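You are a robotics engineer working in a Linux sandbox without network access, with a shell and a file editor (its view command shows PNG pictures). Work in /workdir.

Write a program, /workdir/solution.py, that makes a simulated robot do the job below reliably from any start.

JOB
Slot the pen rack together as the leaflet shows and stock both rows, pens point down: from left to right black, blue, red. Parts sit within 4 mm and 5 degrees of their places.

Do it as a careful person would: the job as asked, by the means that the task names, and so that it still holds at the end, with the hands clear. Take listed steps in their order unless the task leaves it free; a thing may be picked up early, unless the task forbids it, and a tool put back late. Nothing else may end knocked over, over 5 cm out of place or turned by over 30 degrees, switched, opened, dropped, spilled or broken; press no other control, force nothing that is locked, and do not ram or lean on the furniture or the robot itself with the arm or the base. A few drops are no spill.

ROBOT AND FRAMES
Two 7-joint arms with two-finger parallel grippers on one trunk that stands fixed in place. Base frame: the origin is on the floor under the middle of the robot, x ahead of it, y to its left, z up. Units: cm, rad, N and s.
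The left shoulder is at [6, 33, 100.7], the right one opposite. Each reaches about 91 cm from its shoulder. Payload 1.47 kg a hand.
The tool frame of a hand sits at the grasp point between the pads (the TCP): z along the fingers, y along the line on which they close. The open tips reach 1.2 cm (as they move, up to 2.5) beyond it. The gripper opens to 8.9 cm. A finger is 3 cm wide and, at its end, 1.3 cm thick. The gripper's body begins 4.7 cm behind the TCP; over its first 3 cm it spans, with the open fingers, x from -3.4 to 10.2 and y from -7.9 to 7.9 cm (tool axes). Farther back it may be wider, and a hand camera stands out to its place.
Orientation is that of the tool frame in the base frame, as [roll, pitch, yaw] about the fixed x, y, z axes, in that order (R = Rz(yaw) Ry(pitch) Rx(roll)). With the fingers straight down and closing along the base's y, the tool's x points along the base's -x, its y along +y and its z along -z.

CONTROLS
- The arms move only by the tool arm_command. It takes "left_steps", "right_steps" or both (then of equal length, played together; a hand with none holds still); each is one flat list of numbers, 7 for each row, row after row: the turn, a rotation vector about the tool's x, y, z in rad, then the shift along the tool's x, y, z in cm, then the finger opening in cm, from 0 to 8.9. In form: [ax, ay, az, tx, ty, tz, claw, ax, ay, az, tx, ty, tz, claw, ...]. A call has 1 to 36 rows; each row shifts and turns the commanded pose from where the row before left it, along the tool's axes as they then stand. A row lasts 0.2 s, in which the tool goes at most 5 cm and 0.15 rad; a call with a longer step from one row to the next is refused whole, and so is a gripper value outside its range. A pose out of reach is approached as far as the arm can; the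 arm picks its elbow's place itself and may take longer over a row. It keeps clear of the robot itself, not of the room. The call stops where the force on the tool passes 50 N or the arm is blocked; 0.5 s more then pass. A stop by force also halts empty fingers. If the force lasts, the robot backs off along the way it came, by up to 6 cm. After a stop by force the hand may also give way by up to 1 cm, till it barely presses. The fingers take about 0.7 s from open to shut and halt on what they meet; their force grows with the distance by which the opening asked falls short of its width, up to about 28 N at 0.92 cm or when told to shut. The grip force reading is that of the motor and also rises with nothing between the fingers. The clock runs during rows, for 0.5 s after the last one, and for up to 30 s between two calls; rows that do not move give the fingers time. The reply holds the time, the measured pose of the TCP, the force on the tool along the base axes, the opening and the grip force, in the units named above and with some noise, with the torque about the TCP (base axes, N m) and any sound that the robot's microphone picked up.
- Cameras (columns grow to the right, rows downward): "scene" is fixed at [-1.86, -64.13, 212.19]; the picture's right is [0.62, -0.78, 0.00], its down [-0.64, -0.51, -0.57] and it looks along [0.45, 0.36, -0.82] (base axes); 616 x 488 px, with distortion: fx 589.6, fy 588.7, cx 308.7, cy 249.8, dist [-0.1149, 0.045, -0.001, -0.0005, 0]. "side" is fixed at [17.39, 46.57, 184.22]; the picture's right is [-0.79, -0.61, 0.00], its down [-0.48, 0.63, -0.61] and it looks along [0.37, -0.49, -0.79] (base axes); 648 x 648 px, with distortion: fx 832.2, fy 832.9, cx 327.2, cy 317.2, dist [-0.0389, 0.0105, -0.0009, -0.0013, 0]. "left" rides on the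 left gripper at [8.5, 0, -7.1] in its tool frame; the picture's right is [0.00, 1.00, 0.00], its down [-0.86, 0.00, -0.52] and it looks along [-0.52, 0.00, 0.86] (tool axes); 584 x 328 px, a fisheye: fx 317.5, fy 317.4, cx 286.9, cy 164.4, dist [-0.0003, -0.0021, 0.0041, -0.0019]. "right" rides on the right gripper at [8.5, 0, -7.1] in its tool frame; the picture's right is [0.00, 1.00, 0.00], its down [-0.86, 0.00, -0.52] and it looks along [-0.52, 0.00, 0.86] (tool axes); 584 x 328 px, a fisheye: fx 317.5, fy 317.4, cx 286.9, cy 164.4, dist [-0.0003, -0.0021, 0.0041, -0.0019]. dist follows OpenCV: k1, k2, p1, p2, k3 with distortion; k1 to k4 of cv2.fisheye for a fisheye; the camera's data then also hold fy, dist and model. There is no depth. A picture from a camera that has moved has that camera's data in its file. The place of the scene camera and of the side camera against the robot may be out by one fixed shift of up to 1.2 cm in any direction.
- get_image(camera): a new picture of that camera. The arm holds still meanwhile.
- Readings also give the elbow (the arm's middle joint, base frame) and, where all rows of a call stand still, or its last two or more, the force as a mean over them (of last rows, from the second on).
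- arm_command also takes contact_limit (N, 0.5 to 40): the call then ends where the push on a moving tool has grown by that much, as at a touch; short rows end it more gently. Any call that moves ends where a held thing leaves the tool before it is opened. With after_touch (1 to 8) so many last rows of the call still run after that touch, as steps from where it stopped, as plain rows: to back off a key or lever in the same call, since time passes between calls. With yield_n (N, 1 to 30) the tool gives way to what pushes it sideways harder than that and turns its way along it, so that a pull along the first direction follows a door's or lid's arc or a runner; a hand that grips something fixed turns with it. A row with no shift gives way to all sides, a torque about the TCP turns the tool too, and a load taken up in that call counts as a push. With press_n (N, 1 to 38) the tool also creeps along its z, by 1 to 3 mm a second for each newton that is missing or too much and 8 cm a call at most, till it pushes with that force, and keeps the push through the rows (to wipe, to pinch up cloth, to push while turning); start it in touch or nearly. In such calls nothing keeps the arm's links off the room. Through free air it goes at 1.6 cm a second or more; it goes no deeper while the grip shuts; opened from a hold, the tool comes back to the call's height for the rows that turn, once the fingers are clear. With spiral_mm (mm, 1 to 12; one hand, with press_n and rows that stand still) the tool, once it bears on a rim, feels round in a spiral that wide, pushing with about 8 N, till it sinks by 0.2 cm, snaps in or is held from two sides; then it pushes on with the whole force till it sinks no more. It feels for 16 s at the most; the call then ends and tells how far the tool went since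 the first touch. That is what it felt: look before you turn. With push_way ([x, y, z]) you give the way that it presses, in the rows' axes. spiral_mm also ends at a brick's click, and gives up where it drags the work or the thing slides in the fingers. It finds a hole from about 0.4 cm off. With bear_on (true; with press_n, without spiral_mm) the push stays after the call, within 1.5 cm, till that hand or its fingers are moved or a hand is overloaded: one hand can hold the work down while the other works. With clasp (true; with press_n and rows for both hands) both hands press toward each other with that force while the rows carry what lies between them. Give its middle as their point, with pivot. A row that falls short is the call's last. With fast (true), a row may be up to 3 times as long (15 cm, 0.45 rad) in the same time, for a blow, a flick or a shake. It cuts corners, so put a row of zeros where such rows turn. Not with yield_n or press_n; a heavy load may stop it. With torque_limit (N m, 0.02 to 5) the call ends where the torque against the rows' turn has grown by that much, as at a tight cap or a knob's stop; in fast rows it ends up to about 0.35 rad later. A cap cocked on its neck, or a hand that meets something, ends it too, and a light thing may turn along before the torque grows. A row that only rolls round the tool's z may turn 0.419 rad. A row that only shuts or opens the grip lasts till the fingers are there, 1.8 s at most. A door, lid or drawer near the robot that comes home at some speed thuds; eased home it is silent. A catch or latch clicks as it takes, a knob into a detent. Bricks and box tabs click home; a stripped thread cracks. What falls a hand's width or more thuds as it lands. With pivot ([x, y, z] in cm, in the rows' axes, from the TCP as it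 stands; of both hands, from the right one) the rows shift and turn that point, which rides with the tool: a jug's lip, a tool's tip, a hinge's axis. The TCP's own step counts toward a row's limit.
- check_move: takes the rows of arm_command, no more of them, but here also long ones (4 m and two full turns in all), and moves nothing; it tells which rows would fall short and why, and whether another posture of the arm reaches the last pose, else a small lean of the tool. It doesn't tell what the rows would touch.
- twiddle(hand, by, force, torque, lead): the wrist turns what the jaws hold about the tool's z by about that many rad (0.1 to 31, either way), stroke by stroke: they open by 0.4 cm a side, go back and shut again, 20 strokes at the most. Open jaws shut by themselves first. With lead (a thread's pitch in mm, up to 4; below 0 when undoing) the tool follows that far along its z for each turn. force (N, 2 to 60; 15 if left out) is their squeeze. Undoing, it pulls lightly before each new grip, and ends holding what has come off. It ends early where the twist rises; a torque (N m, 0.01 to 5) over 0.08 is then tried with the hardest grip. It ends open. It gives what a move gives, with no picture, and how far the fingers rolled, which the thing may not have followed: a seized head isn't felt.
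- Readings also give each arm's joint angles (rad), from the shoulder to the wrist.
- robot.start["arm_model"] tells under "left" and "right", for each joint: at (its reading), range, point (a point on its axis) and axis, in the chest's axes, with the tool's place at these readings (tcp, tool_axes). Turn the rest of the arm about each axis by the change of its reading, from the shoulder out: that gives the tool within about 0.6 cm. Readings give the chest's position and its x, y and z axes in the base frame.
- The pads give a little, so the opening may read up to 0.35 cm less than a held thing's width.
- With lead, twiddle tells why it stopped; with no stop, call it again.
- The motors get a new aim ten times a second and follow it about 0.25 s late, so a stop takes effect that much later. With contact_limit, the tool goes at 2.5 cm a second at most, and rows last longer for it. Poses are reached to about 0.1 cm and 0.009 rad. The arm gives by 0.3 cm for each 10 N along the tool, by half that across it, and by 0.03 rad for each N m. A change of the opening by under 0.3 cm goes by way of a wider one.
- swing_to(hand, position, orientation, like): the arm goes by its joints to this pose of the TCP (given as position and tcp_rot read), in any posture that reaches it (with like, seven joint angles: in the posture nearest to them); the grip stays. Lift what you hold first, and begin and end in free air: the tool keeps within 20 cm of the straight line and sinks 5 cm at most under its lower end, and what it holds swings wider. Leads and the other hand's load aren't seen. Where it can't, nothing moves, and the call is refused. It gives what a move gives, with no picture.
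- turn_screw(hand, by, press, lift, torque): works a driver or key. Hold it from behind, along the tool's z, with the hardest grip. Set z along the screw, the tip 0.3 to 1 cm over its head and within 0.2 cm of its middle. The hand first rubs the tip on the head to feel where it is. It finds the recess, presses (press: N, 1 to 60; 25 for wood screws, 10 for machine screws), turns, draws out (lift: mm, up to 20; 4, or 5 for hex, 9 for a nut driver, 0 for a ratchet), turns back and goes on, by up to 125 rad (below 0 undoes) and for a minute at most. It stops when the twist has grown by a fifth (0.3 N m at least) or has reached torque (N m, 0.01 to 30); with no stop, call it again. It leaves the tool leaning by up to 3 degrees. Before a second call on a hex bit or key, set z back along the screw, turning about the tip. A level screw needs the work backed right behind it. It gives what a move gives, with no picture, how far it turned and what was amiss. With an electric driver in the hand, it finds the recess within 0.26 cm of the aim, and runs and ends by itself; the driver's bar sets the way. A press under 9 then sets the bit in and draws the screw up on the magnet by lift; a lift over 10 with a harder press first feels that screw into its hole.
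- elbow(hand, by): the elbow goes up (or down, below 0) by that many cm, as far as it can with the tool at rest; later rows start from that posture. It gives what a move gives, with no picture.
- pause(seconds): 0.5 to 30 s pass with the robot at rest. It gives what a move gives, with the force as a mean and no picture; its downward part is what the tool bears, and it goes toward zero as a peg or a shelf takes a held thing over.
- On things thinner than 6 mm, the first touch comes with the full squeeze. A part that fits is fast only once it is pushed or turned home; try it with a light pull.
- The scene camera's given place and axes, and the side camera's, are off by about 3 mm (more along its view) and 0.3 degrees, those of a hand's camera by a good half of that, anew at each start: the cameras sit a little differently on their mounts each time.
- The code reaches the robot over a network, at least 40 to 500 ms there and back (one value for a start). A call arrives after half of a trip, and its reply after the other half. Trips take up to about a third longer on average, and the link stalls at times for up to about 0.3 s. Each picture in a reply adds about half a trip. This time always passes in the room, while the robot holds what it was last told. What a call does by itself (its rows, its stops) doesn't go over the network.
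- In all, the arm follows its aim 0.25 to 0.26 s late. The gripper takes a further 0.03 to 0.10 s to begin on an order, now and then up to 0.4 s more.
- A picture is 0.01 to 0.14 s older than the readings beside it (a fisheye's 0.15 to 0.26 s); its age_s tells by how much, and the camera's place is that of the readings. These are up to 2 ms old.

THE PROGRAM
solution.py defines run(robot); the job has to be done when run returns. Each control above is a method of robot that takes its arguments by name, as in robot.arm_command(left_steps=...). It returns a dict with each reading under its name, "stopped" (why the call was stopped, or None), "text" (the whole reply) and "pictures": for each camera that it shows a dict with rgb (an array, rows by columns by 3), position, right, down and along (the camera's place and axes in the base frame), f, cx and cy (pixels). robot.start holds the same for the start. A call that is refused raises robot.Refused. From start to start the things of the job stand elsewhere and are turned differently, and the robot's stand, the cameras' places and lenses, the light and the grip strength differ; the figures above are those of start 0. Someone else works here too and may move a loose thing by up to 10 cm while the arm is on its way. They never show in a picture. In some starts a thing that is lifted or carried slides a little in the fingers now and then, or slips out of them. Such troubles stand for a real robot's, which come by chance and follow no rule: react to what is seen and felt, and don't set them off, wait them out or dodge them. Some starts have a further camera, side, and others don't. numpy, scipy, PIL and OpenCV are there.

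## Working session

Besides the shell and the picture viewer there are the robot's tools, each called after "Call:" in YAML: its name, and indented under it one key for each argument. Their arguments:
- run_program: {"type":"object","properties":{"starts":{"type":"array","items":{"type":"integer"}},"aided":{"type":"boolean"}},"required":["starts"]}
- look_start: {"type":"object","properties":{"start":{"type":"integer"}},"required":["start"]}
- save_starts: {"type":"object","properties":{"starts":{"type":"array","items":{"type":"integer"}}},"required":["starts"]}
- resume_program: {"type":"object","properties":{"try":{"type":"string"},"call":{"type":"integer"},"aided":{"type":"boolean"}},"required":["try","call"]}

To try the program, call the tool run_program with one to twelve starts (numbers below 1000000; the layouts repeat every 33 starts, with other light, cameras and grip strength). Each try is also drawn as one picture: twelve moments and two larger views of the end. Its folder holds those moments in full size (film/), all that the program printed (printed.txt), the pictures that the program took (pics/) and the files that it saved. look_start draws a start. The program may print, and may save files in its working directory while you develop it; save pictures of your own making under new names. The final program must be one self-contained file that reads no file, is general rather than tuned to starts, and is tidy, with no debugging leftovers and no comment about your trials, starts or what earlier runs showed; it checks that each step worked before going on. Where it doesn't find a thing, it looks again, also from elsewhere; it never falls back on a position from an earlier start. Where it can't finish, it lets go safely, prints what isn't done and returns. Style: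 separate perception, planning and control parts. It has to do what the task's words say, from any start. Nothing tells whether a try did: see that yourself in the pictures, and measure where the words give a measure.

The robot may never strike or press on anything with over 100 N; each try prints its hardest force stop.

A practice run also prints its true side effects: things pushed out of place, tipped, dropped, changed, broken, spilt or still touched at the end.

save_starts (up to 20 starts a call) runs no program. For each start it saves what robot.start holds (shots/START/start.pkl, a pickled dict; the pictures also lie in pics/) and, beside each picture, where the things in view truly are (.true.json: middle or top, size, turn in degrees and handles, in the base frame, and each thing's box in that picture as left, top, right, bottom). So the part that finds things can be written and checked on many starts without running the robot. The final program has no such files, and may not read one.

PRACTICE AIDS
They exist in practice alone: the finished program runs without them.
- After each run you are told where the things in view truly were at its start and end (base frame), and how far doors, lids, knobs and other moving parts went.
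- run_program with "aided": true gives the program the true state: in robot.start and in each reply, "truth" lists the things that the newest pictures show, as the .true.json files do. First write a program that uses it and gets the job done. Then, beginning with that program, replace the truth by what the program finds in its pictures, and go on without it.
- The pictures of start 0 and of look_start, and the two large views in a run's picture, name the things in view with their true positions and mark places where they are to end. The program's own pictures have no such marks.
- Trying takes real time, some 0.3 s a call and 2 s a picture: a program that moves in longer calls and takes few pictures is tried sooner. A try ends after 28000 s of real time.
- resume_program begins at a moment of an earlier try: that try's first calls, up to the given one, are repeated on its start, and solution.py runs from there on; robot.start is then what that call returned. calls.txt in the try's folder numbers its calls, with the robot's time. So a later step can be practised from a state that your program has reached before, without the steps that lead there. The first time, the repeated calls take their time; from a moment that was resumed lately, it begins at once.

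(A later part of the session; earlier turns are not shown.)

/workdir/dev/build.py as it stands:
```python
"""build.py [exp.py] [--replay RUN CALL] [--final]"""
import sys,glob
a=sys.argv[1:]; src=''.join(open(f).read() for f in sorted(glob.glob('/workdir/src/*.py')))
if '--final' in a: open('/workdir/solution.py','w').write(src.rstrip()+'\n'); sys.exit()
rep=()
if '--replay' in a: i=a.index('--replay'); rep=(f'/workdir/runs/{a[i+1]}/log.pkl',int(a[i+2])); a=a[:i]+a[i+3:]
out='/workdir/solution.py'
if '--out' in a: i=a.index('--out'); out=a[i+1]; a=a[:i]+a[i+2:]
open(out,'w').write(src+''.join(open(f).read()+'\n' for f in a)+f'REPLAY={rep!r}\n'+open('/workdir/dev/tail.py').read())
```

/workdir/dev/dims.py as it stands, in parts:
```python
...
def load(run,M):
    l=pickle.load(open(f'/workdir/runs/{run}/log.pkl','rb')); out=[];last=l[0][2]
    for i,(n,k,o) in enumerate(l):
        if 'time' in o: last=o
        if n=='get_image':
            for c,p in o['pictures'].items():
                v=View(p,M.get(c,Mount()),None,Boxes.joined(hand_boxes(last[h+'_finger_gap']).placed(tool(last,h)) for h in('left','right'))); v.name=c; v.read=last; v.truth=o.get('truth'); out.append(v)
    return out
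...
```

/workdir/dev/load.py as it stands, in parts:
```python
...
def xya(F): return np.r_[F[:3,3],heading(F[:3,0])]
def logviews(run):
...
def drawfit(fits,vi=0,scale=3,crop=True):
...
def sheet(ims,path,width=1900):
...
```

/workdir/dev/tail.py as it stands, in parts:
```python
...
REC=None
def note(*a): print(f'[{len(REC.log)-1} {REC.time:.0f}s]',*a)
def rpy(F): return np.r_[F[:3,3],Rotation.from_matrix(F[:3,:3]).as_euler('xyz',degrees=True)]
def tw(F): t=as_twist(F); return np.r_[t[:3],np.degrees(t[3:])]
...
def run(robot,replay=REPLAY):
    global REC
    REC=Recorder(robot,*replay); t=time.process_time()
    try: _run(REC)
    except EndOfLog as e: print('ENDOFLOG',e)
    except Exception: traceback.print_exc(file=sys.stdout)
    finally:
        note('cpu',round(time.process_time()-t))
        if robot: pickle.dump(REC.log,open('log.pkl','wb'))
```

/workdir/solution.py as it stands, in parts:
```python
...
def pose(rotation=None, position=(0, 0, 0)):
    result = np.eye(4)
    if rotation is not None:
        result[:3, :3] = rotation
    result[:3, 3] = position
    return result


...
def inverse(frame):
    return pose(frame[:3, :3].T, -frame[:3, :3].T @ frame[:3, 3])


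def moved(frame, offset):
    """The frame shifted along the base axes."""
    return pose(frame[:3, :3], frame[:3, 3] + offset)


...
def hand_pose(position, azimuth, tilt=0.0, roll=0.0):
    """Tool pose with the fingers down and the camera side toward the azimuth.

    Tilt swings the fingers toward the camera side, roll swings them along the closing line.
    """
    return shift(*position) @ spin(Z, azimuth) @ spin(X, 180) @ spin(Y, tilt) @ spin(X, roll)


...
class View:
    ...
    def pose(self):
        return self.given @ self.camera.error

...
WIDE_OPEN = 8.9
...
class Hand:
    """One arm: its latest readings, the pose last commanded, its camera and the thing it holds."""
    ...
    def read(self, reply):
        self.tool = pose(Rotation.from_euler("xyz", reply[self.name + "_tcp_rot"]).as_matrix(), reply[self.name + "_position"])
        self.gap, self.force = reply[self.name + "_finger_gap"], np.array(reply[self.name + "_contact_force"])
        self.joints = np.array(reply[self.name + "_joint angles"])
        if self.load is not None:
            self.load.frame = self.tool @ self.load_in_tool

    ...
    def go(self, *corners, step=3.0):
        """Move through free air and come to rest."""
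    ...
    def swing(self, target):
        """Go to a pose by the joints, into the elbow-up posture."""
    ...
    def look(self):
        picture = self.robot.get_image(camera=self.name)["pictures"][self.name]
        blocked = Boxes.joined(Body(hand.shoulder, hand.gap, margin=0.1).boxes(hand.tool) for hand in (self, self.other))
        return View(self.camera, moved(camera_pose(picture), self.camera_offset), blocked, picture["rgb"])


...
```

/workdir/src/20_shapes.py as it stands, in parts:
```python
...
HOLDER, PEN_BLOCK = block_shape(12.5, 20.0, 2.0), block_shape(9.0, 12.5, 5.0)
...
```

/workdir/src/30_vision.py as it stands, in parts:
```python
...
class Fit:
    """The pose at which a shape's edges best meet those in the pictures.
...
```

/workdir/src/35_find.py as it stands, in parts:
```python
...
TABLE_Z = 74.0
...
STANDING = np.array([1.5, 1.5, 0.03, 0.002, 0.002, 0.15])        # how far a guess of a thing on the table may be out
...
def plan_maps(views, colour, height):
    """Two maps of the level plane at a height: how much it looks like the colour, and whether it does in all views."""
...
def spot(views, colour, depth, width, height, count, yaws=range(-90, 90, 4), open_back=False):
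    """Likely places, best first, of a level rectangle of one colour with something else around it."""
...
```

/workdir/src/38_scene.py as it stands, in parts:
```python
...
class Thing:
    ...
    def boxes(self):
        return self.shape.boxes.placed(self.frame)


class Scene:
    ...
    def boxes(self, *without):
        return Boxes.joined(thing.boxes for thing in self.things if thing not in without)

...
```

View /workdir/v/a.png

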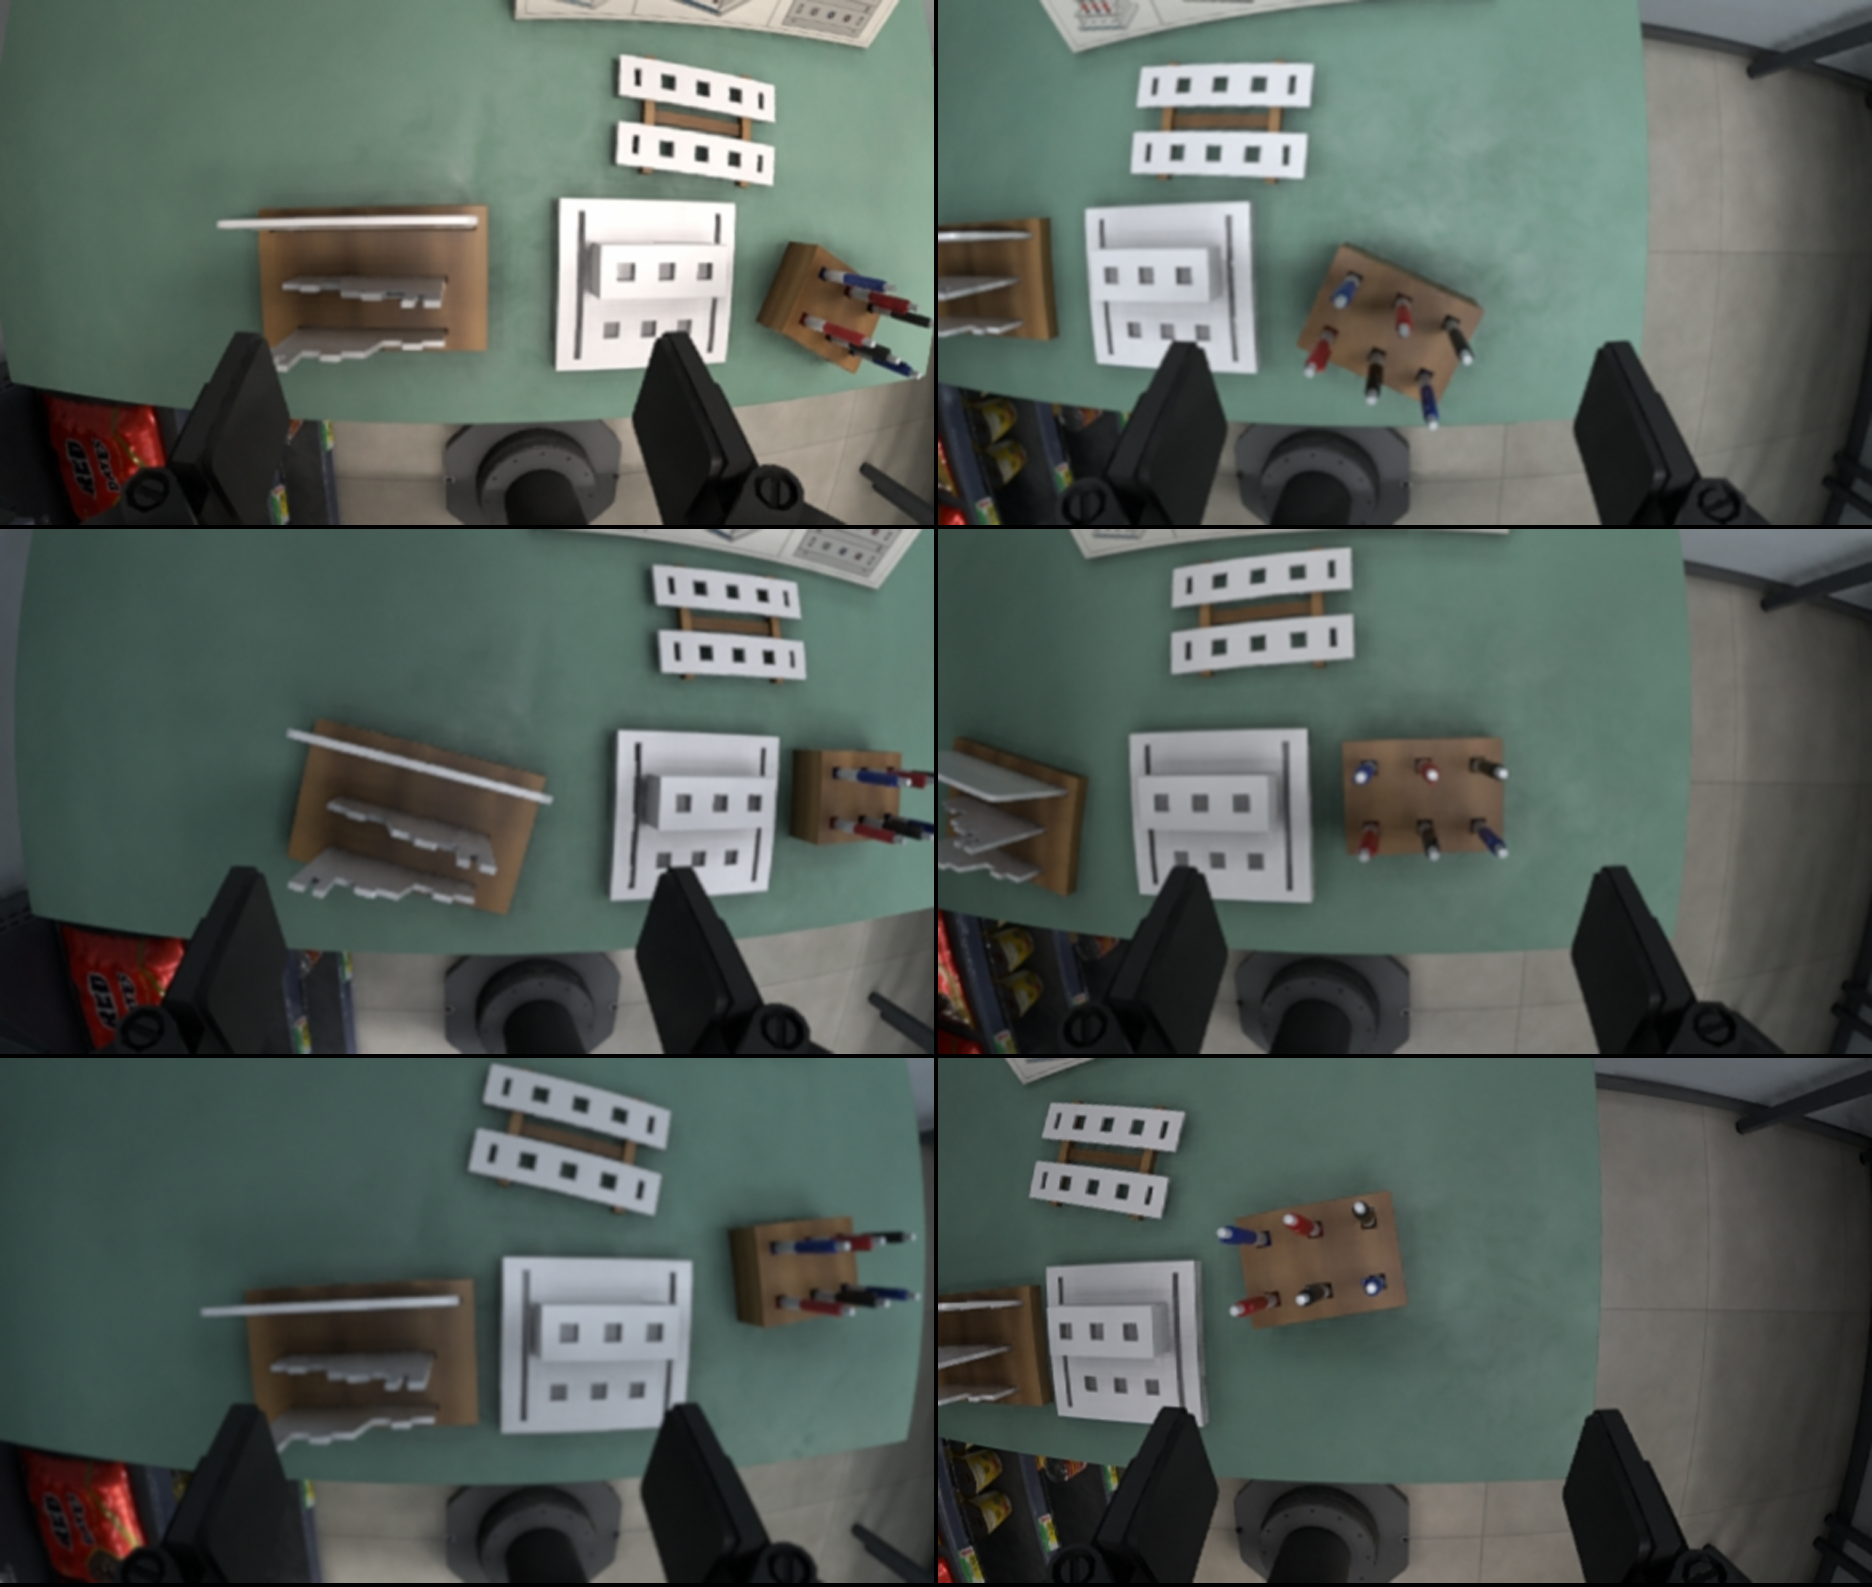

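```bash
cd /workdir && python3 - <<'E'
s=open('dev/tail.py').read()
s=s.replace("def note(*a): print(f'[{len(REC.log)-1} {REC.time:.0f}s]',*a)",
"NOTES=None\ndef note(*a):\n    print(f'[{len(REC.log)-1} {REC.time:.0f}s]',*a,file=NOTES or sys.stdout,flush=True)")
s=s.replace("    global REC\n","    global REC,NOTES\n    if robot: NOTES=open('notes.txt','w')\n")
s=s.replace("    except Exception: traceback.print_exc(file=sys.stdout)","    except Exception: traceback.print_exc(file=NOTES or sys.stdout); print(traceback.format_exc()[-300:])")
open('dev/tail.py','w').write(s)
E
cat > dev/x2.py <<'E'
def run(robot):
    L,R=hands=Hand(robot,'left'),Hand(robot,'right'); L.other,R.other=R,L
    for hand in hands:
        hand.opening = WIDE_OPEN
        above = moved(hand.aim, max(0, 111 - hand.aim[2, 3]) * Z)
        hand.go(above, pose(above[:3, :3], (50, hand.side * 30, 111)), step=4.5)
        hand.swing(hand_pose((63, hand.side * 19, 108), 0, 25))
    for hand in hands: hand.go(hand.aim); hand.look()
    for hand in hands: hand.go(hand_pose((68,hand.side*31,108),-hand.side*25,48),step=4.5); note(hand.joints,tw(inverse(hand.aim)@hand.tool))
    for hand in hands: hand.look()
    for hand in hands: hand.go(hand_pose((52,hand.side*32,108),0,10),step=4.5)
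    for hand in hands: hand.look()
E
python3 dev/build.py dev/x2.py && python3 -c "import ast;ast.parse(open('/workdir/solution.py').read())"
```

```text
(no output)
```

Call:
run_program:
  starts: [0,2,4,6,10,11,13,16,20,24,29,31]
  aided: true

```text
start 0: the program ran to its end; ended at 30 s after 16 calls; force stops 0; side effects: none; picture: runs/009_start0/film.png
truly, at the start (base frame, cm): side panel middle [63.3, 18.5, 80.8], turned -18.0 degrees; hole plate middle [78.7, -13.7, 75.4], turned -98.0 degrees; side panel middle [67.6, 17.2, 80.8], turned 162.0 degrees; hole plate middle [84.8, -14.5, 75.4], turned -98.0 degrees; header panel middle [72.2, 15.7, 80.8], turned -108.0 degrees; click pen middle [61.3, -31.6, 81.7], turned -59.0 degrees; click pen middle [63.5, -35.1, 81.7], turned 11.0 degrees; click pen middle [65.6, -38.6, 81.7], turned 81.0 degrees; click pen middle [65.2, -29.0, 81.7], turned 151.0 degrees; click pen middle [67.4, -32.7, 81.7], turned -139.0 degrees; click pen middle [69.7, -36.4, 81.7], turned -69.0 degrees; arm sleeve pack middle [38.0, 60.0, 98.1], turned -6.0 degrees; arm sleeve pack middle [22.0, 60.0, 98.1], turned -1.0 degrees; date bag middle [36.0, 60.6, 65.4], turned 3.0 degrees
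truly, at the end (base frame, cm): side panel middle [63.3, 18.5, 80.8], turned -18.0 degrees; hole plate middle [78.7, -13.7, 75.4], turned -98.0 degrees; side panel middle [67.6, 17.2, 80.8], turned 162.0 degrees; hole plate middle [84.8, -14.5, 75.4], turned -98.0 degrees; header panel middle [72.2, 15.7, 80.8], turned -108.0 degrees; click pen middle [61.3, -31.6, 81.7], turned -59.0 degrees; click pen middle [63.5, -35.1, 81.7], turned 11.0 degrees; click pen middle [65.6, -38.6, 81.7], turned 81.0 degrees; click pen middle [65.2, -29.0, 81.7], turned 151.0 degrees; click pen middle [67.4, -32.7, 81.7], turned -139.0 degrees; click pen middle [69.7, -36.4, 81.7], turned -69.0 degrees; arm sleeve pack middle [38.0, 60.0, 98.1], turned -6.0 degrees; pen block middle [65.5, -33.9, 76.5], turned -59.0 degrees; panel holder middle [67.6, 17.2, 75.0], turned -108.0 degrees; arm sleeve pack middle [22.0, 60.0, 98.1], turned -1.0 degrees; pen rack base middle [66.0, -8.0, 76.7], turned -90.0 degrees

start 2: the program ran to its end; ended at 27 s after 16 calls; force stops 0; side effects: none; picture: runs/009_start2/film.png
truly, at the start (base frame, cm): side panel middle [65.6, 23.8, 80.8], turned -2.0 degrees; hole plate middle [74.5, -0.9, 75.4], turned -96.0 degrees; side panel middle [70.1, 23.6, 80.8], turned 178.0 degrees; hole plate middle [80.6, -1.5, 75.4], turned -96.0 degrees; header panel middle [74.9, 23.4, 80.8], turned -92.0 degrees; click pen middle [58.0, -19.0, 81.7], turned -118.0 degrees; click pen middle [56.2, -22.7, 81.7], turned -48.0 degrees; click pen middle [54.2, -26.3, 81.7], turned 22.0 degrees; click pen middle [62.3, -21.1, 81.7], turned 92.0 degrees; click pen middle [60.2, -24.9, 81.7], turned 162.0 degrees; click pen middle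 [58.3, -28.7, 81.7], turned -128.0 degrees; panel holder middle [70.1, 23.6, 75.0], turned -92.0 degrees; pen rack base middle [61.0, 2.0, 76.7], turned -90.0 degrees
truly, at the end (base frame, cm): side panel middle [65.6, 23.8, 80.8], turned -2.0 degrees; hole plate middle [74.5, -0.9, 75.4], turned -96.0 degrees; side panel middle [70.1, 23.6, 80.8], turned 178.0 degrees; hole plate middle [80.6, -1.5, 75.4], turned -96.0 degrees; header panel middle [74.9, 23.4, 80.8], turned -92.0 degrees; click pen middle [58.0, -19.0, 81.7], turned -118.0 degrees; click pen middle [56.2, -22.7, 81.7], turned -48.0 degrees; click pen middle [54.2, -26.3, 81.7], turned 22.0 degrees; click pen middle [62.3, -21.1, 81.7], turned 92.0 degrees; click pen middle [60.2, -24.9, 81.7], turned 162.0 degrees; click pen middle [58.3, -28.7, 81.7], turned -128.0 degrees; pen block middle [58.2, -23.8, 76.5], turned -118.0 degrees; panel holder middle [70.1, 23.6, 75.0], turned -92.0 degrees; arm sleeve pack middle [33.0, 70.0, 98.1], turned -6.0 degrees

start 4: the program ran to its end; ended at 25 s after 16 calls; force stops 0; side effects: none; picture: runs/009_start4/film.png
truly, at the start (base frame, cm): side panel middle [60.6, 28.5, 80.8], turned 19.0 degrees; hole plate middle [81.5, 1.0, 75.4], turned -71.0 degrees; side panel middle [64.8, 30.0, 80.8], turned -161.0 degrees; hole plate middle [87.4, 3.0, 75.4], turned -71.0 degrees; header panel middle [69.4, 31.5, 80.8], turned -71.0 degrees; click pen middle [63.5, -11.6, 81.7], turned -100.0 degrees; click pen middle [63.0, -15.7, 81.7], turned -30.0 degrees; click pen middle [62.3, -19.7, 81.7], turned 40.0 degrees; click pen middle [68.2, -12.2, 81.7], turned 110.0 degrees; click pen middle [67.5, -16.4, 81.7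], turned -180.0 degrees; click pen middle [66.9, -20.7, 81.7], turned -110.0 degrees; panel holder middle [64.8, 30.0, 75.0], turned -71.0 degrees; pen rack base middle [66.0, 7.0, 76.7], turned -90.0 degrees
truly, at the end (base frame, cm): side panel middle [60.6, 28.5, 80.8], turned 19.0 degrees; hole plate middle [81.5, 1.0, 75.4], turned -71.0 degrees; side panel middle [64.8, 30.0, 80.8], turned -161.0 degrees; hole plate middle [87.4, 3.0, 75.4], turned -71.0 degrees; header panel middle [69.4, 31.5, 80.8], turned -71.0 degrees; click pen middle [63.5, -11.6, 81.7], turned -100.0 degrees; click pen middle [63.0, -15.7, 81.7], turned -30.0 degrees; click pen middle [62.3, -19.7, 81.7], turned 40.0 degrees; click pen middle [68.2, -12.2, 81.7], turned 110.0 degrees; click pen middle [67.5, -16.4, 81.7], turned -180.0 degrees; click pen middle [66.9, -20.7, 81.7], turned -110.0 degrees; panel holder middle [64.8, 30.0, 75.0], turned -71.0 degrees; pen block middle [65.2, -16.0, 76.5], turned -100.0 degrees; pen rack base middle [66.0, 7.0, 76.7], turned -90.0 degrees

start 6: the program ran to its end; ended at 31 s after 16 calls; force stops 0; side effects: none; picture: runs/009_start6/film.png
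truly, at the start (base frame, cm): side panel middle [63.8, 31.0, 80.8], turned -20.0 degrees; hole plate middle [79.6, -3.4, 75.4], turned -90.0 degrees; side panel middle [68.0, 29.5, 80.8], turned 160.0 degrees; hole plate middle [85.8, -3.4, 75.4], turned -90.0 degrees; header panel middle [72.6, 27.9, 80.8], turned -110.0 degrees; click pen middle [66.0, -7.4, 81.7], turned -101.0 degrees; click pen middle [65.4, -11.4, 81.7], turned -31.0 degrees; click pen middle [64.6, -15.4, 81.7], turned 39.0 degrees; click pen middle [70.7, -8.0, 81.7], turned 109.0 degrees; click pen middle [69.9, -12.2, 81.7], turned 179.0 degrees; click pen middle [69.2, -16.5, 81.7], turned -111.0 degrees; panel holder middle [68.0, 29.5, 75.0], turned -110.0 degrees; pen rack base middle [66.0, 7.0, 76.7], turned -90.0 degrees
truly, at the end (base frame, cm): side panel middle [63.8, 31.0, 80.8], turned -20.0 degrees; hole plate middle [79.6, -3.4, 75.4], turned -90.0 degrees; side panel middle [68.0, 29.5, 80.8], turned 160.0 degrees; hole plate middle [85.8, -3.4, 75.4], turned -90.0 degrees; header panel middle [72.6, 27.9, 80.8], turned -110.0 degrees; click pen middle [66.0, -7.4, 81.7], turned -101.0 degrees; click pen middle [65.4, -11.4, 81.7], turned -31.0 degrees; click pen middle [64.6, -15.4, 81.7], turned 39.0 degrees; click pen middle [70.7, -8.0, 81.7], turned 109.0 degrees; click pen middle [69.9, -12.2, 81.7], turned 179.0 degrees; click pen middle [69.2, -16.5, 81.7], turned -111.0 degrees; panel holder middle [68.0, 29.5, 75.0], turned -110.0 degrees; pen block middle [67.6, -11.8, 76.5], turned -101.0 degrees; pen rack base middle [66.0, 7.0, 76.7], turned -90.0 degrees

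start 10: the program ran to its end; ended at 25 s after 16 calls; force stops 0; side effects: none; picture: runs/009_start10/film.png
truly, at the start (base frame, cm): side panel middle [65.4, 29.5, 80.8], turned 9.0 degrees; hole plate middle [80.9, 4.8, 75.4], turned -95.0 degrees; side panel middle [69.8, 30.2, 80.8], turned -171.0 degrees; hole plate middle [87.1, 4.2, 75.4], turned -95.0 degrees; header panel middle [74.6, 30.9, 80.8], turned -81.0 degrees; click pen middle [64.6, -13.6, 81.7], turned -73.0 degrees; click pen middle [65.9, -17.5, 81.7], turned -3.0 degrees; click pen middle [67.1, -21.4, 81.7], turned 67.0 degrees; click pen middle [69.0, -12.0, 81.7], turned 137.0 degrees; click pen middle [70.3, -16.1, 81.7], turned -153.0 degrees; click pen middle [71.7, -20.2, 81.7], turned -83.0 degrees; arm sleeve pack middle [38.0, 70.0, 98.1], turned -6.0 degrees; arm sleeve pack middle [22.0, 70.0, 98.1], turned -1.0 degrees; arm sleeve pack middle [6.0, 70.0, 98.1], turned 4.0 degrees; date bag middle [36.0, 70.6, 65.4], turned 3.0 degrees
truly, at the end (base frame, cm): side panel middle [65.4, 29.5, 80.8], turned 9.0 degrees; hole plate middle [80.9, 4.8, 75.4], turned -95.0 degrees; side panel middle [69.8, 30.2, 80.8], turned -171.0 degrees; hole plate middle [87.1, 4.2, 75.4], turned -95.0 degrees; header panel middle [74.6, 30.9, 80.8], turned -81.0 degrees; click pen middle [64.6, -13.6, 81.7], turned -73.0 degrees; click pen middle [65.9, -17.5, 81.7], turned -3.0 degrees; click pen middle [67.1, -21.4, 81.7], turned 67.0 degrees; click pen middle [69.0, -12.0, 81.7], turned 137.0 degrees; click pen middle [70.3, -16.1, 81.7], turned -153.0 degrees; click pen middle [71.7, -20.2, 81.7], turned -83.0 degrees; panel holder middle [69.8, 30.2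, 75.0], turned -81.0 degrees; pen block middle [68.1, -16.8, 76.5], turned -73.0 degrees; arm sleeve pack middle [38.0, 70.0, 98.1], turned -6.0 degrees

start 11: the program ran to its end; ended at 29 s after 16 calls; force stops 0; side effects: none; picture: runs/009_start11/film.png
truly, at the start (base frame, cm): side panel middle [62.8, 18.4, 80.8], turned 13.0 degrees; hole plate middle [81.8, -15.9, 75.4], turned -60.0 degrees; side panel middle [67.2, 19.3, 80.8], turned -167.0 degrees; hole plate middle [87.1, -12.8, 75.4], turned -60.0 degrees; header panel middle [71.9, 20.4, 80.8], turned -77.0 degrees; click pen middle [65.5, -22.1, 81.7], turned -79.0 degrees; click pen middle [66.4, -26.1, 81.7], turned -9.0 degrees; click pen middle [67.2, -30.1, 81.7], turned 61.0 degrees; click pen middle [70.1, -20.9, 81.7], turned 131.0 degrees; click pen middle [70.9, -25.2, 81.7], turned -159.0 degrees; click pen middle [71.9, -29.4, 81.7], turned -89.0 degrees; arm sleeve pack middle [38.0, 60.0, 98.1], turned -6.0 degrees; arm sleeve pack middle [22.0, 60.0, 98.1], turned -1.0 degrees; date bag middle [36.0, 60.6, 65.4], turned 3.0 degrees
truly, at the end (base frame, cm): side panel middle [62.8, 18.4, 80.8], turned 13.0 degrees; hole plate middle [81.8, -15.9, 75.4], turned -60.0 degrees; side panel middle [67.2, 19.3, 80.8], turned -167.0 degrees; hole plate middle [87.1, -12.8, 75.4], turned -60.0 degrees; header panel middle [71.9, 20.4, 80.8], turned -77.0 degrees; click pen middle [65.5, -22.1, 81.7], turned -79.0 degrees; click pen middle [66.4, -26.1, 81.7], turned -9.0 degrees; click pen middle [67.2, -30.1, 81.7], turned 61.0 degrees; click pen middle [70.1, -20.9, 81.7], turned 131.0 degrees; click pen middle [70.9, -25.2, 81.7], turned -159.0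 degrees; click pen middle [71.9, -29.4, 81.7], turned -89.0 degrees; arm sleeve pack middle [38.0, 60.0, 98.1], turned -6.0 degrees; pen block middle [68.7, -25.6, 76.5], turned -79.0 degrees; panel holder middle [67.2, 19.3, 75.0], turned -77.0 degrees; arm sleeve pack middle [22.0, 60.0, 98.1], turned -1.0 degrees; pen rack base middle [66.0, -8.0, 76.7], turned -90.0 degrees

start 13: the program ran to its end; ended at 26 s after 16 calls; force stops 0; side effects: none; picture: runs/009_start13/film.png
truly, at the start (base frame, cm): side panel middle [56.5, 24.1, 80.8], turned -14.0 degrees; hole plate middle [76.0, -7.0, 75.4], turned -88.0 degrees; side panel middle [60.9, 23.0, 80.8], turned 166.0 degrees; hole plate middle [82.2, -6.7, 75.4], turned -88.0 degrees; header panel middle [65.6, 21.8, 80.8], turned -104.0 degrees; click pen middle [60.6, -17.1, 81.7], turned -88.0 degrees; click pen middle [60.8, -21.2, 81.7], turned -18.0 degrees; click pen middle [60.9, -25.3, 81.7], turned 52.0 degrees; click pen middle [65.3, -16.7, 81.7], turned 122.0 degrees; click pen middle [65.4, -21.1, 81.7], turned -168.0 degrees; click pen middle [65.6, -25.4, 81.7], turned -98.0 degrees; arm sleeve pack middle [33.0, 65.0, 97.6]; arm sleeve pack middle [17.0, 65.0, 98.1], turned -1.0 degrees; date bag middle [31.0, 65.6, 65.4], turned 3.0 degrees; pen block middle [63.1, -21.1, 76.5], turned -88.0 degrees; pen rack base middle [61.0, -3.0, 76.7], turned -90.0 degrees
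truly, at the end (base frame, cm): side panel middle [56.5, 24.1, 80.8], turned -14.0 degrees; hole plate middle [76.0, -7.0, 75.4], turned -88.0 degrees; side panel middle [60.9, 23.0, 80.8], turned 166.0 degrees; hole plate middle [82.2, -6.7, 75.4], turned -88.0 degrees; header panel middle [65.6, 21.8, 80.8], turned -104.0 degrees; click pen middle [60.6, -17.1, 81.7], turned -88.0 degrees; click pen middle [60.8, -21.2, 81.7], turned -18.0 degrees; click pen middle [60.9, -25.3, 81.7], turned 52.0 degrees; click pen middle [65.3, -16.7, 81.7], turned 122.0 degrees; click pen middle [65.4, -21.1, 81.7], turned -168.0 degrees; click pen middle [65.6, -25.4, 81.7], turned -98.0 degrees; pen block middle [63.1, -21.1, 76.5], turned -88.0 degrees; panel holder middle [60.9, 23.0, 75.0], turned -104.0 degrees; arm sleeve pack middle [33.0, 65.0, 97.6]; pen rack base middle [61.0, -3.0, 76.7], turned -90.0 degrees

start 16: the program ran to its end; ended at 29 s after 16 calls; force stops 0; side effects: none; picture: runs/009_start16/film.png
truly, at the start (base frame, cm): side panel middle [65.2, 15.8, 80.8], turned -3.0 degrees; hole plate middle [72.5, -4.7, 75.4], turned -90.0 degrees; side panel middle [69.7, 15.6, 80.8], turned 177.0 degrees; hole plate middle [78.7, -4.7, 75.4], turned -90.0 degrees; header panel middle [74.6, 15.3, 80.8], turned -93.0 degrees; click pen middle [58.6, -23.3, 81.7], turned -70.0 degrees; click pen middle [60.2, -27.1, 81.7], turned 0.0 degrees; click pen middle [61.6, -30.9, 81.7], turned 70.0 degrees; click pen middle [63.0, -21.4, 81.7], turned 140.0 degrees; click pen middle [64.4, -25.5, 81.7], turned -150.0 degrees; click pen middle [66.0, -29.5, 81.7], turned -80.0 degrees; arm sleeve pack middle [33.0, 60.0, 98.1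], turned -6.0 degrees; arm sleeve pack middle [17.0, 60.0, 98.1], turned -1.0 degrees; date bag middle [31.0, 60.6, 65.4], turned 3.0 degrees
truly, at the end (base frame, cm): side panel middle [65.2, 15.8, 80.8], turned -3.0 degrees; hole plate middle [72.5, -4.7, 75.4], turned -90.0 degrees; side panel middle [69.7, 15.6, 80.8], turned 177.0 degrees; hole plate middle [78.7, -4.7, 75.4], turned -90.0 degrees; header panel middle [74.6, 15.3, 80.8], turned -93.0 degrees; click pen middle [58.6, -23.3, 81.7], turned -70.0 degrees; click pen middle [60.2, -27.1, 81.7], turned 0.0 degrees; click pen middle [61.6, -30.9, 81.7], turned 70.0 degrees; click pen middle [63.0, -21.4, 81.7], turned 140.0 degrees; click pen middle [64.4, -25.5, 81.7], turned -150.0 degrees; click pen middle [66.0, -29.5, 81.7], turned -80.0 degrees; pen block middle [62.3, -26.3, 76.5], turned -70.0 degrees; arm sleeve pack middle [33.0, 60.0, 98.1], turned -6.0 degrees; panel holder middle [69.7, 15.6, 75.0], turned -93.0 degrees; pen rack base middle [61.0, -8.0, 76.7], turned -90.0 degrees

start 20: the program ran to its end; ended at 26 s after 16 calls; force stops 0; side effects: none; picture: runs/009_start20/film.png
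truly, at the start (base frame, cm): side panel middle [55.6, 27.6, 80.8], turned 2.0 degrees; hole plate middle [76.0, 9.8, 75.4], turned -102.0 degrees; side panel middle [60.1, 27.7, 80.8], turned -178.0 degrees; hole plate middle [82.0, 8.5, 75.4], turned -102.0 degrees; header panel middle [65.0, 27.9, 80.8], turned -88.0 degrees; click pen middle [65.2, -9.6, 81.7], turned -81.0 degrees; click pen middle [66.0, -13.6, 81.7], turned -11.0 degrees; click pen middle [66.6, -17.6, 81.7], turned 59.0 degrees; click pen middle [69.9, -8.6, 81.7], turned 129.0 degrees; click pen middle [70.5, -12.9, 81.7], turned -161.0 degrees; click pen middle [71.3, -17.1, 81.7], turned -91.0 degrees; panel holder middle [60.1, 27.7, 75.0], turned -88.0 degrees; pen rack base middle [61.0, 7.0, 76.7], turned -90.0 degrees
truly, at the end (base frame, cm): side panel middle [55.6, 27.6, 80.8], turned 2.0 degrees; hole plate middle [76.0, 9.8, 75.4], turned -102.0 degrees; side panel middle [60.1, 27.7, 80.8], turned -178.0 degrees; hole plate middle [82.0, 8.5, 75.4], turned -102.0 degrees; header panel middle [65.0, 27.9, 80.8], turned -88.0 degrees; click pen middle [65.2, -9.6, 81.7], turned -81.0 degrees; click pen middle [66.0, -13.6, 81.7], turned -11.0 degrees; click pen middle [66.6, -17.6, 81.7], turned 59.0 degrees; click pen middle [69.9, -8.6, 81.7], turned 129.0 degrees; click pen middle [70.5, -12.9, 81.7], turned -161.0 degrees; click pen middle [71.3, -17.1, 81.7], turned -91.0 degrees; panel holder middle [60.1, 27.7, 75.0], turned -88.0 degrees; pen block middle [68.2, -13.2, 76.5], turned -81.0 degrees; pen rack base middle [61.0, 7.0, 76.7], turned -90.0 degrees

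start 24: the program ran to its end; ended at 26 s after 16 calls; force stops 0; side effects: none; picture: runs/009_start24/film.png
truly, at the start (base frame, cm): side panel middle [65.1, 22.3, 80.8], turned 38.0 degrees; hole plate middle [79.0, -8.9, 75.4], turned -79.0 degrees; side panel middle [68.7, 25.0, 80.8], turned -142.0 degrees; hole plate middle [85.1, -7.7, 75.4], turned -79.0 degrees; header panel middle [72.5, 28.0, 80.8], turned -52.0 degrees; click pen middle [61.6, -17.4, 81.7], turned -109.0 degrees; click pen middle [60.4, -21.3, 81.7], turned -39.0 degrees; click pen middle [59.1, -25.1, 81.7], turned 31.0 degrees; click pen middle [66.2, -18.7, 81.7], turned 101.0 degrees; click pen middle [64.7, -22.7, 81.7], turned 171.0 degrees; click pen middle [63.5, -26.9, 81.7], turned -119.0 degrees; arm sleeve pack middle [38.0, 65.0, 98.1], turned -6.0 degrees; arm sleeve pack middle [22.0, 65.0, 98.1], turned -1.0 degrees; arm sleeve pack middle [6.0, 65.0, 98.1], turned 4.0 degrees; date bag middle [36.0, 65.6, 65.4], turned 3.0 degrees
truly, at the end (base frame, cm): side panel middle [65.1, 22.3, 80.8], turned 38.0 degrees; hole plate middle [79.0, -8.9, 75.4], turned -79.0 degrees; side panel middle [68.7, 25.0, 80.8], turned -142.0 degrees; hole plate middle [85.1, -7.7, 75.4], turned -79.0 degrees; header panel middle [72.5, 28.0, 80.8], turned -52.0 degrees; click pen middle [61.6, -17.4, 81.7], turned -109.0 degrees; click pen middle [60.4, -21.3, 81.7], turned -39.0 degrees; click pen middle [59.1, -25.1, 81.7], turned 31.0 degrees; click pen middle [66.2, -18.7, 81.7], turned 101.0 degrees; click pen middle [64.7, -22.7, 81.7], turned 171.0 degrees; click pen middle [63.5, -26.9, 81.7], turned -119.0 degrees; pen block middle [62.6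, -22.0, 76.5], turned -109.0 degrees; arm sleeve pack middle [38.0, 65.0, 98.1], turned -6.0 degrees; panel holder middle [68.7, 25.0, 75.0], turned -52.0 degrees

start 29: the program ran to its end; ended at 28 s after 16 calls; force stops 0; side effects: none; picture: runs/009_start29/film.png
truly, at the start (base frame, cm): side panel middle [60.9, 23.3, 80.8], turned 20.0 degrees; hole plate middle [80.1, 2.4, 75.4], turned -104.0 degrees; side panel middle [65.2, 24.9, 80.8], turned -160.0 degrees; hole plate middle [86.1, 0.9, 75.4], turned -104.0 degrees; header panel middle [69.7, 26.5, 80.8], turned -70.0 degrees; click pen middle [70.4, -20.7, 81.7], turned -109.0 degrees; click pen middle [69.2, -24.6, 81.7], turned -39.0 degrees; click pen middle [67.8, -28.5, 81.7], turned 31.0 degrees; click pen middle [75.0, -22.0, 81.7], turned 101.0 degrees; click pen middle [73.5, -26.1, 81.7], turned 171.0 degrees; click pen middle [72.2, -30.2, 81.7], turned -119.0 degrees; arm sleeve pack middle [37.8, 65.0, 97.6]; arm sleeve pack middle [22.0, 65.0, 98.1], turned -1.0 degrees; date bag middle [36.0, 65.6, 65.4], turned 3.0 degrees; arm sleeve pack middle [6.0, 65.0, 98.1], turned 4.0 degrees; pen rack base middle [66.0, -3.0, 76.7], turned -90.0 degrees
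truly, at the end (base frame, cm): side panel middle [60.9, 23.3, 80.8], turned 20.0 degrees; hole plate middle [80.1, 2.4, 75.4], turned -104.0 degrees; side panel middle [65.2, 24.9, 80.8], turned -160.0 degrees; hole plate middle [86.1, 0.9, 75.4], turned -104.0 degrees; header panel middle [69.7, 26.5, 80.8], turned -70.0 degrees; click pen middle [70.4, -20.7, 81.7], turned -109.0 degrees; click pen middle [69.2, -24.6, 81.7], turned -39.0 degrees; click pen middle [67.8, -28.5, 81.7], turned 31.0 degrees; click pen middle [75.0, -22.0, 81.7], turned 101.0 degrees; click pen middle [73.5, -26.1, 81.7], turned 171.0 degrees; click pen middle [72.2, -30.2, 81.7], turned -119.0 degrees; panel holder middle [65.2, 24.9, 75.0], turned -70.0 degrees; arm sleeve pack middle [37.8, 65.0, 97.6]; pen block middle [71.4, -25.3, 76.5], turned -109.0 degrees

start 31: the program ran to its end; ended at 28 s after 16 calls; force stops 0; side effects: none; picture: runs/009_start31/film.png
truly, at the start (base frame, cm): side panel middle [67.5, 30.5, 80.8], turned -27.0 degrees; hole plate middle [74.8, -4.6, 75.4], turned -95.0 degrees; side panel middle [71.6, 28.5, 80.8], turned 153.0 degrees; hole plate middle [81.0, -5.1, 75.4], turned -95.0 degrees; header panel middle [75.9, 26.3, 80.8], turned -117.0 degrees; click pen middle [57.7, -20.2, 81.7], turned -85.0 degrees; click pen middle [58.2, -24.2, 81.7], turned -15.0 degrees; click pen middle [58.5, -28.3, 81.7], turned 55.0 degrees; click pen middle [62.4, -19.5, 81.7], turned 125.0 degrees; click pen middle [62.7, -23.8, 81.7], turned -165.0 degrees; click pen middle [63.2, -28.1, 81.7], turned -95.0 degrees; panel holder middle [71.6, 28.5, 75.0], turned -117.0 degrees; pen rack base middle [61.0, 2.0, 76.7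], turned -90.0 degrees; arm sleeve pack middle [33.0, 70.0, 98.1], turned -6.0 degrees
truly, at the end (base frame, cm): side panel middle [67.5, 30.5, 80.8], turned -27.0 degrees; hole plate middle [74.8, -4.6, 75.4], turned -95.0 degrees; side panel middle [71.6, 28.5, 80.8], turned 153.0 degrees; hole plate middle [81.0, -5.1, 75.4], turned -95.0 degrees; header panel middle [75.9, 26.3, 80.8], turned -117.0 degrees; click pen middle [57.7, -20.2, 81.7], turned -85.0 degrees; click pen middle [58.2, -24.2, 81.7], turned -15.0 degrees; click pen middle [58.5, -28.3, 81.7], turned 55.0 degrees; click pen middle [62.4, -19.5, 81.7], turned 125.0 degrees; click pen middle [62.7, -23.8, 81.7], turned -165.0 degrees; click pen middle [63.2, -28.1, 81.7], turned -95.0 degrees; pen block middle [60.4, -24.0, 76.5], turned -85.0 degrees; panel holder middle [71.6, 28.5, 75.0], turned -117.0 degrees; arm sleeve pack middle [33.0, 70.0, 98.1], turned -6.0 degrees
```

```bash
cd /workdir && cat > /tmp/a.py <<'E'
exec(open('/workdir/dev/load.py').read())
ims=[]
for s in (20,24):
    V,c,l=logviews(f'009_start{s}')
    for v in V: ims.append(np.clip(v.image[...,::-1],0,255).astype(np.uint8))
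sheet(ims,'v/a.png',1800)
E
python3 /tmp/a.py; cat runs/009_start20/notes.txt
```

```text
[9 18s] [ 0.37  0.03 -0.4   2.    0.83  0.47 -1.09] [-0.15  0.   -0.03  0.25  0.01  0.06]
[10 20s] [ 0.04  0.03 -0.06  1.99  0.81  0.47 -1.06] [ 0.09 -0.06 -0.04 -0.14  0.01  0.2 ]
[16 25s] cpu 0
```

View /workdir/v/a.png

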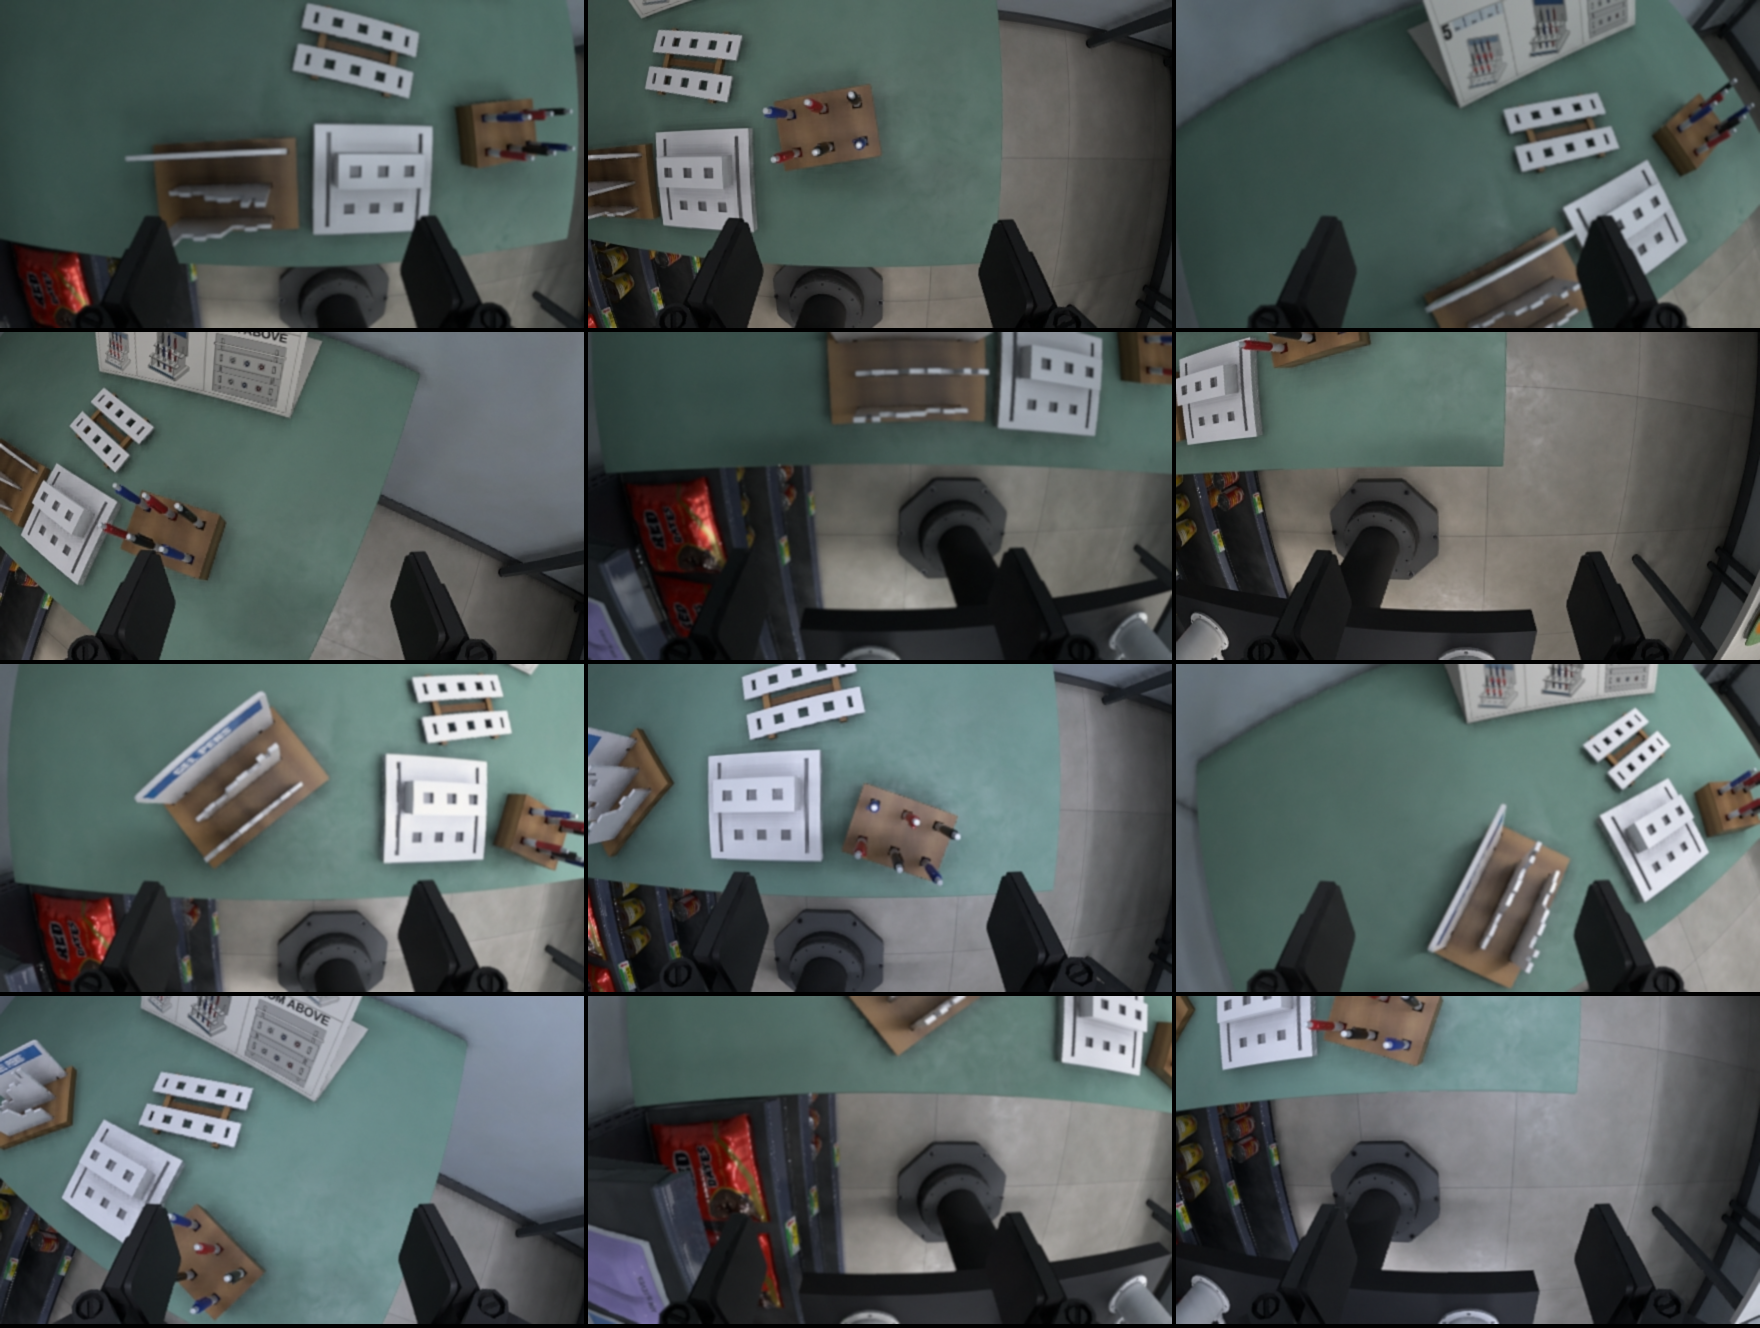

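```bash
cd /workdir && cat > dev/f1.py <<'E'
exec(open('/workdir/dev/load.py').read())
import os
def truth(l):
    T={}
    for n,k,o in l:
        for t in o.get('truth') or []:
            if 'yaw' in t: T[(t['name'],tuple(t['centre']))]=t
    return list(T.values())
if __name__=='__main__':
  ims=[]
  for r in ['009_start13','009_start24','009_start16']:
    V,c,l=logviews(r); V=V[:4]; T=truth(l)
    print(r,[(t['name'],t['centre'],t['yaw']) for t in T if t['name'] in('panel holder','pen block')])
    for shape in (HOLDER,PEN_BLOCK):
        depth,width,height=2*shape.boxes.halves[0]
        G=spot(V,'wood',depth,width,TABLE_Z+height,4)
        F=[Fit(shape,g,V,STANDING,reaches=(9,5,3,2)) for g in G]
        for g,f in zip(G,F): print('  ',xya(g),xya(f.frame),f.hits,f.counts,round(f.support,2))
        if shape is HOLDER: ims+=[drawfit([F[0]],i,2) for i in (0,2)]
    g,a,b=plan_maps(V,'wood',76); ims.append(cv2.resize(cv2.cvtColor(((a[::-1,::-1]+1)*127).astype(np.uint8),cv2.COLOR_GRAY2BGR),None,fx=2.5,fy=2.5))
  sheet(ims,'v/a.png',1700)
E
python3 dev/f1.py
```

```text
009_start13 [('pen block', [63.1, -21.1, 76.5], -88.0), ('panel holder', [60.9, 23.0, 75.0], -104.0)]
   [ 61.   22.5  74.  -14. ] [ 61.05  23.    73.91 -14.05] [73 45 29 43] [142 110  70  74] 0.47
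   [ 60.5  19.5  74.  -14. ] [ 60.43  21.39  73.96 -11.66] [25 27 15 25] [142 110  65  78] 0.23
   [ 63.  -17.5  74.    6. ] [ 63.71 -17.87  73.98   6.65] [19 18 17  8] [130 142 110  77] 0.13
   [ 58.  23.  74. -14.] [ 57.35  24.01  73.95 -15.93] [31 10 15 16] [ 98 130  15  74] 0.22
   [ 63.5 -21.   74.    2. ] [ 63.34 -21.17  73.96   1.37] [76 73 84 44] [102  92  96  56] 0.79
   [ 63.5 -18.   74.   -2. ] [ 63.29 -18.41  73.99   1.16] [64 47 39 28] [125  92  98  74] 0.45
   [ 63.5 -15.   74.   -2. ] [ 63.68 -15.21  74.03  -5.29] [35 23 34 18] [114  92 114  54] 0.29
   [ 59.5  16.   74.  -10. ] [ 59.44  16.33  74.01 -12.18] [ 5 17  0 38] [ 65 125  27 113] 0.18
009_start24 [('panel holder', [68.7, 25.0, 75.0], -52.0), ('pen block', [62.6, -22.0, 76.5], -109.0)]
   [68.5 25.  74.  38. ] [68.64 25.07 73.98 38.31] [ 78   5 107  35] [142 131 141 117] 0.42
   [70.5 22.5 74.  38. ] [69.62 23.84 74.02 38.34] [27 33 58 31] [142 138 142 138] 0.26
   [71.5 26.  74.  22. ] [70.71 25.85 74.01 25.33] [18 17 22 21] [142  89 142 133] 0.15
   [43. 21. 74. 86.] [43.14 20.61 73.99 87.7 ] [13 17  0  0] [93 77  0 24] 0.15
   [ 63.  -21.5  74.  -18. ] [ 62.88 -21.99  73.99 -16.84] [54 38 57 21] [98 92 88 45] 0.52
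   [ 64.  -18.5  74.  -18. ] [ 64.05 -18.17  73.97 -15.61] [27  9 21  9] [98 92 98 47] 0.19
   [67.  27.5 74.  38. ] [66.78 27.52 73.98 33.58] [28 12 22  9] [73 90 92 80] 0.21
   [ 64.5 -15.5  74.  -10. ] [ 64.62 -15.75  73.97 -13.46] [33 12 24 12] [125  92  98  54] 0.22
009_start16 [('panel holder', [69.7, 15.6, 75.0], -93.0), ('pen block', [62.3, -26.3, 76.5], -70.0)]
   [69.5 15.5 74.  -2. ] [69.66 15.64 74.07 -2.96] [109 114  89 124] [142 150 100 150] 0.8
   [69.5 12.5 74.  -2. ] [69.48 12.14 74.   -2.87] [76 57 74 68] [142 150  99 150] 0.5
   [72.5 15.5 74.   2. ] [71.46 15.57 74.12 -2.5 ] [53 55 61 64] [142 150 108 150] 0.42
   [ 61.5 -23.   74.    2. ] [ 61.48 -23.83  74.01   4.94] [21 25 27  6] [110 142  89  78] 0.19
   [ 62. -26.  74.  22.] [ 62.15 -26.24  73.98  20.14] [87 48 77 66] [120  65  98  79] 0.76
   [68.5 14.  74.  -2. ] [69.15 13.62 73.99 -2.49] [34 45 45 37] [ 92 114  81 114] 0.4
   [ 61.5 -23.   74.   18. ] [ 61.23 -23.8   73.95  20.06] [38 16 33 32] [125  65 106  48] 0.34
   [68.5 11.  74.   2. ] [69.   10.29 73.98 -2.14] [22 54 27 26] [ 73 114  85 114] 0.33
```

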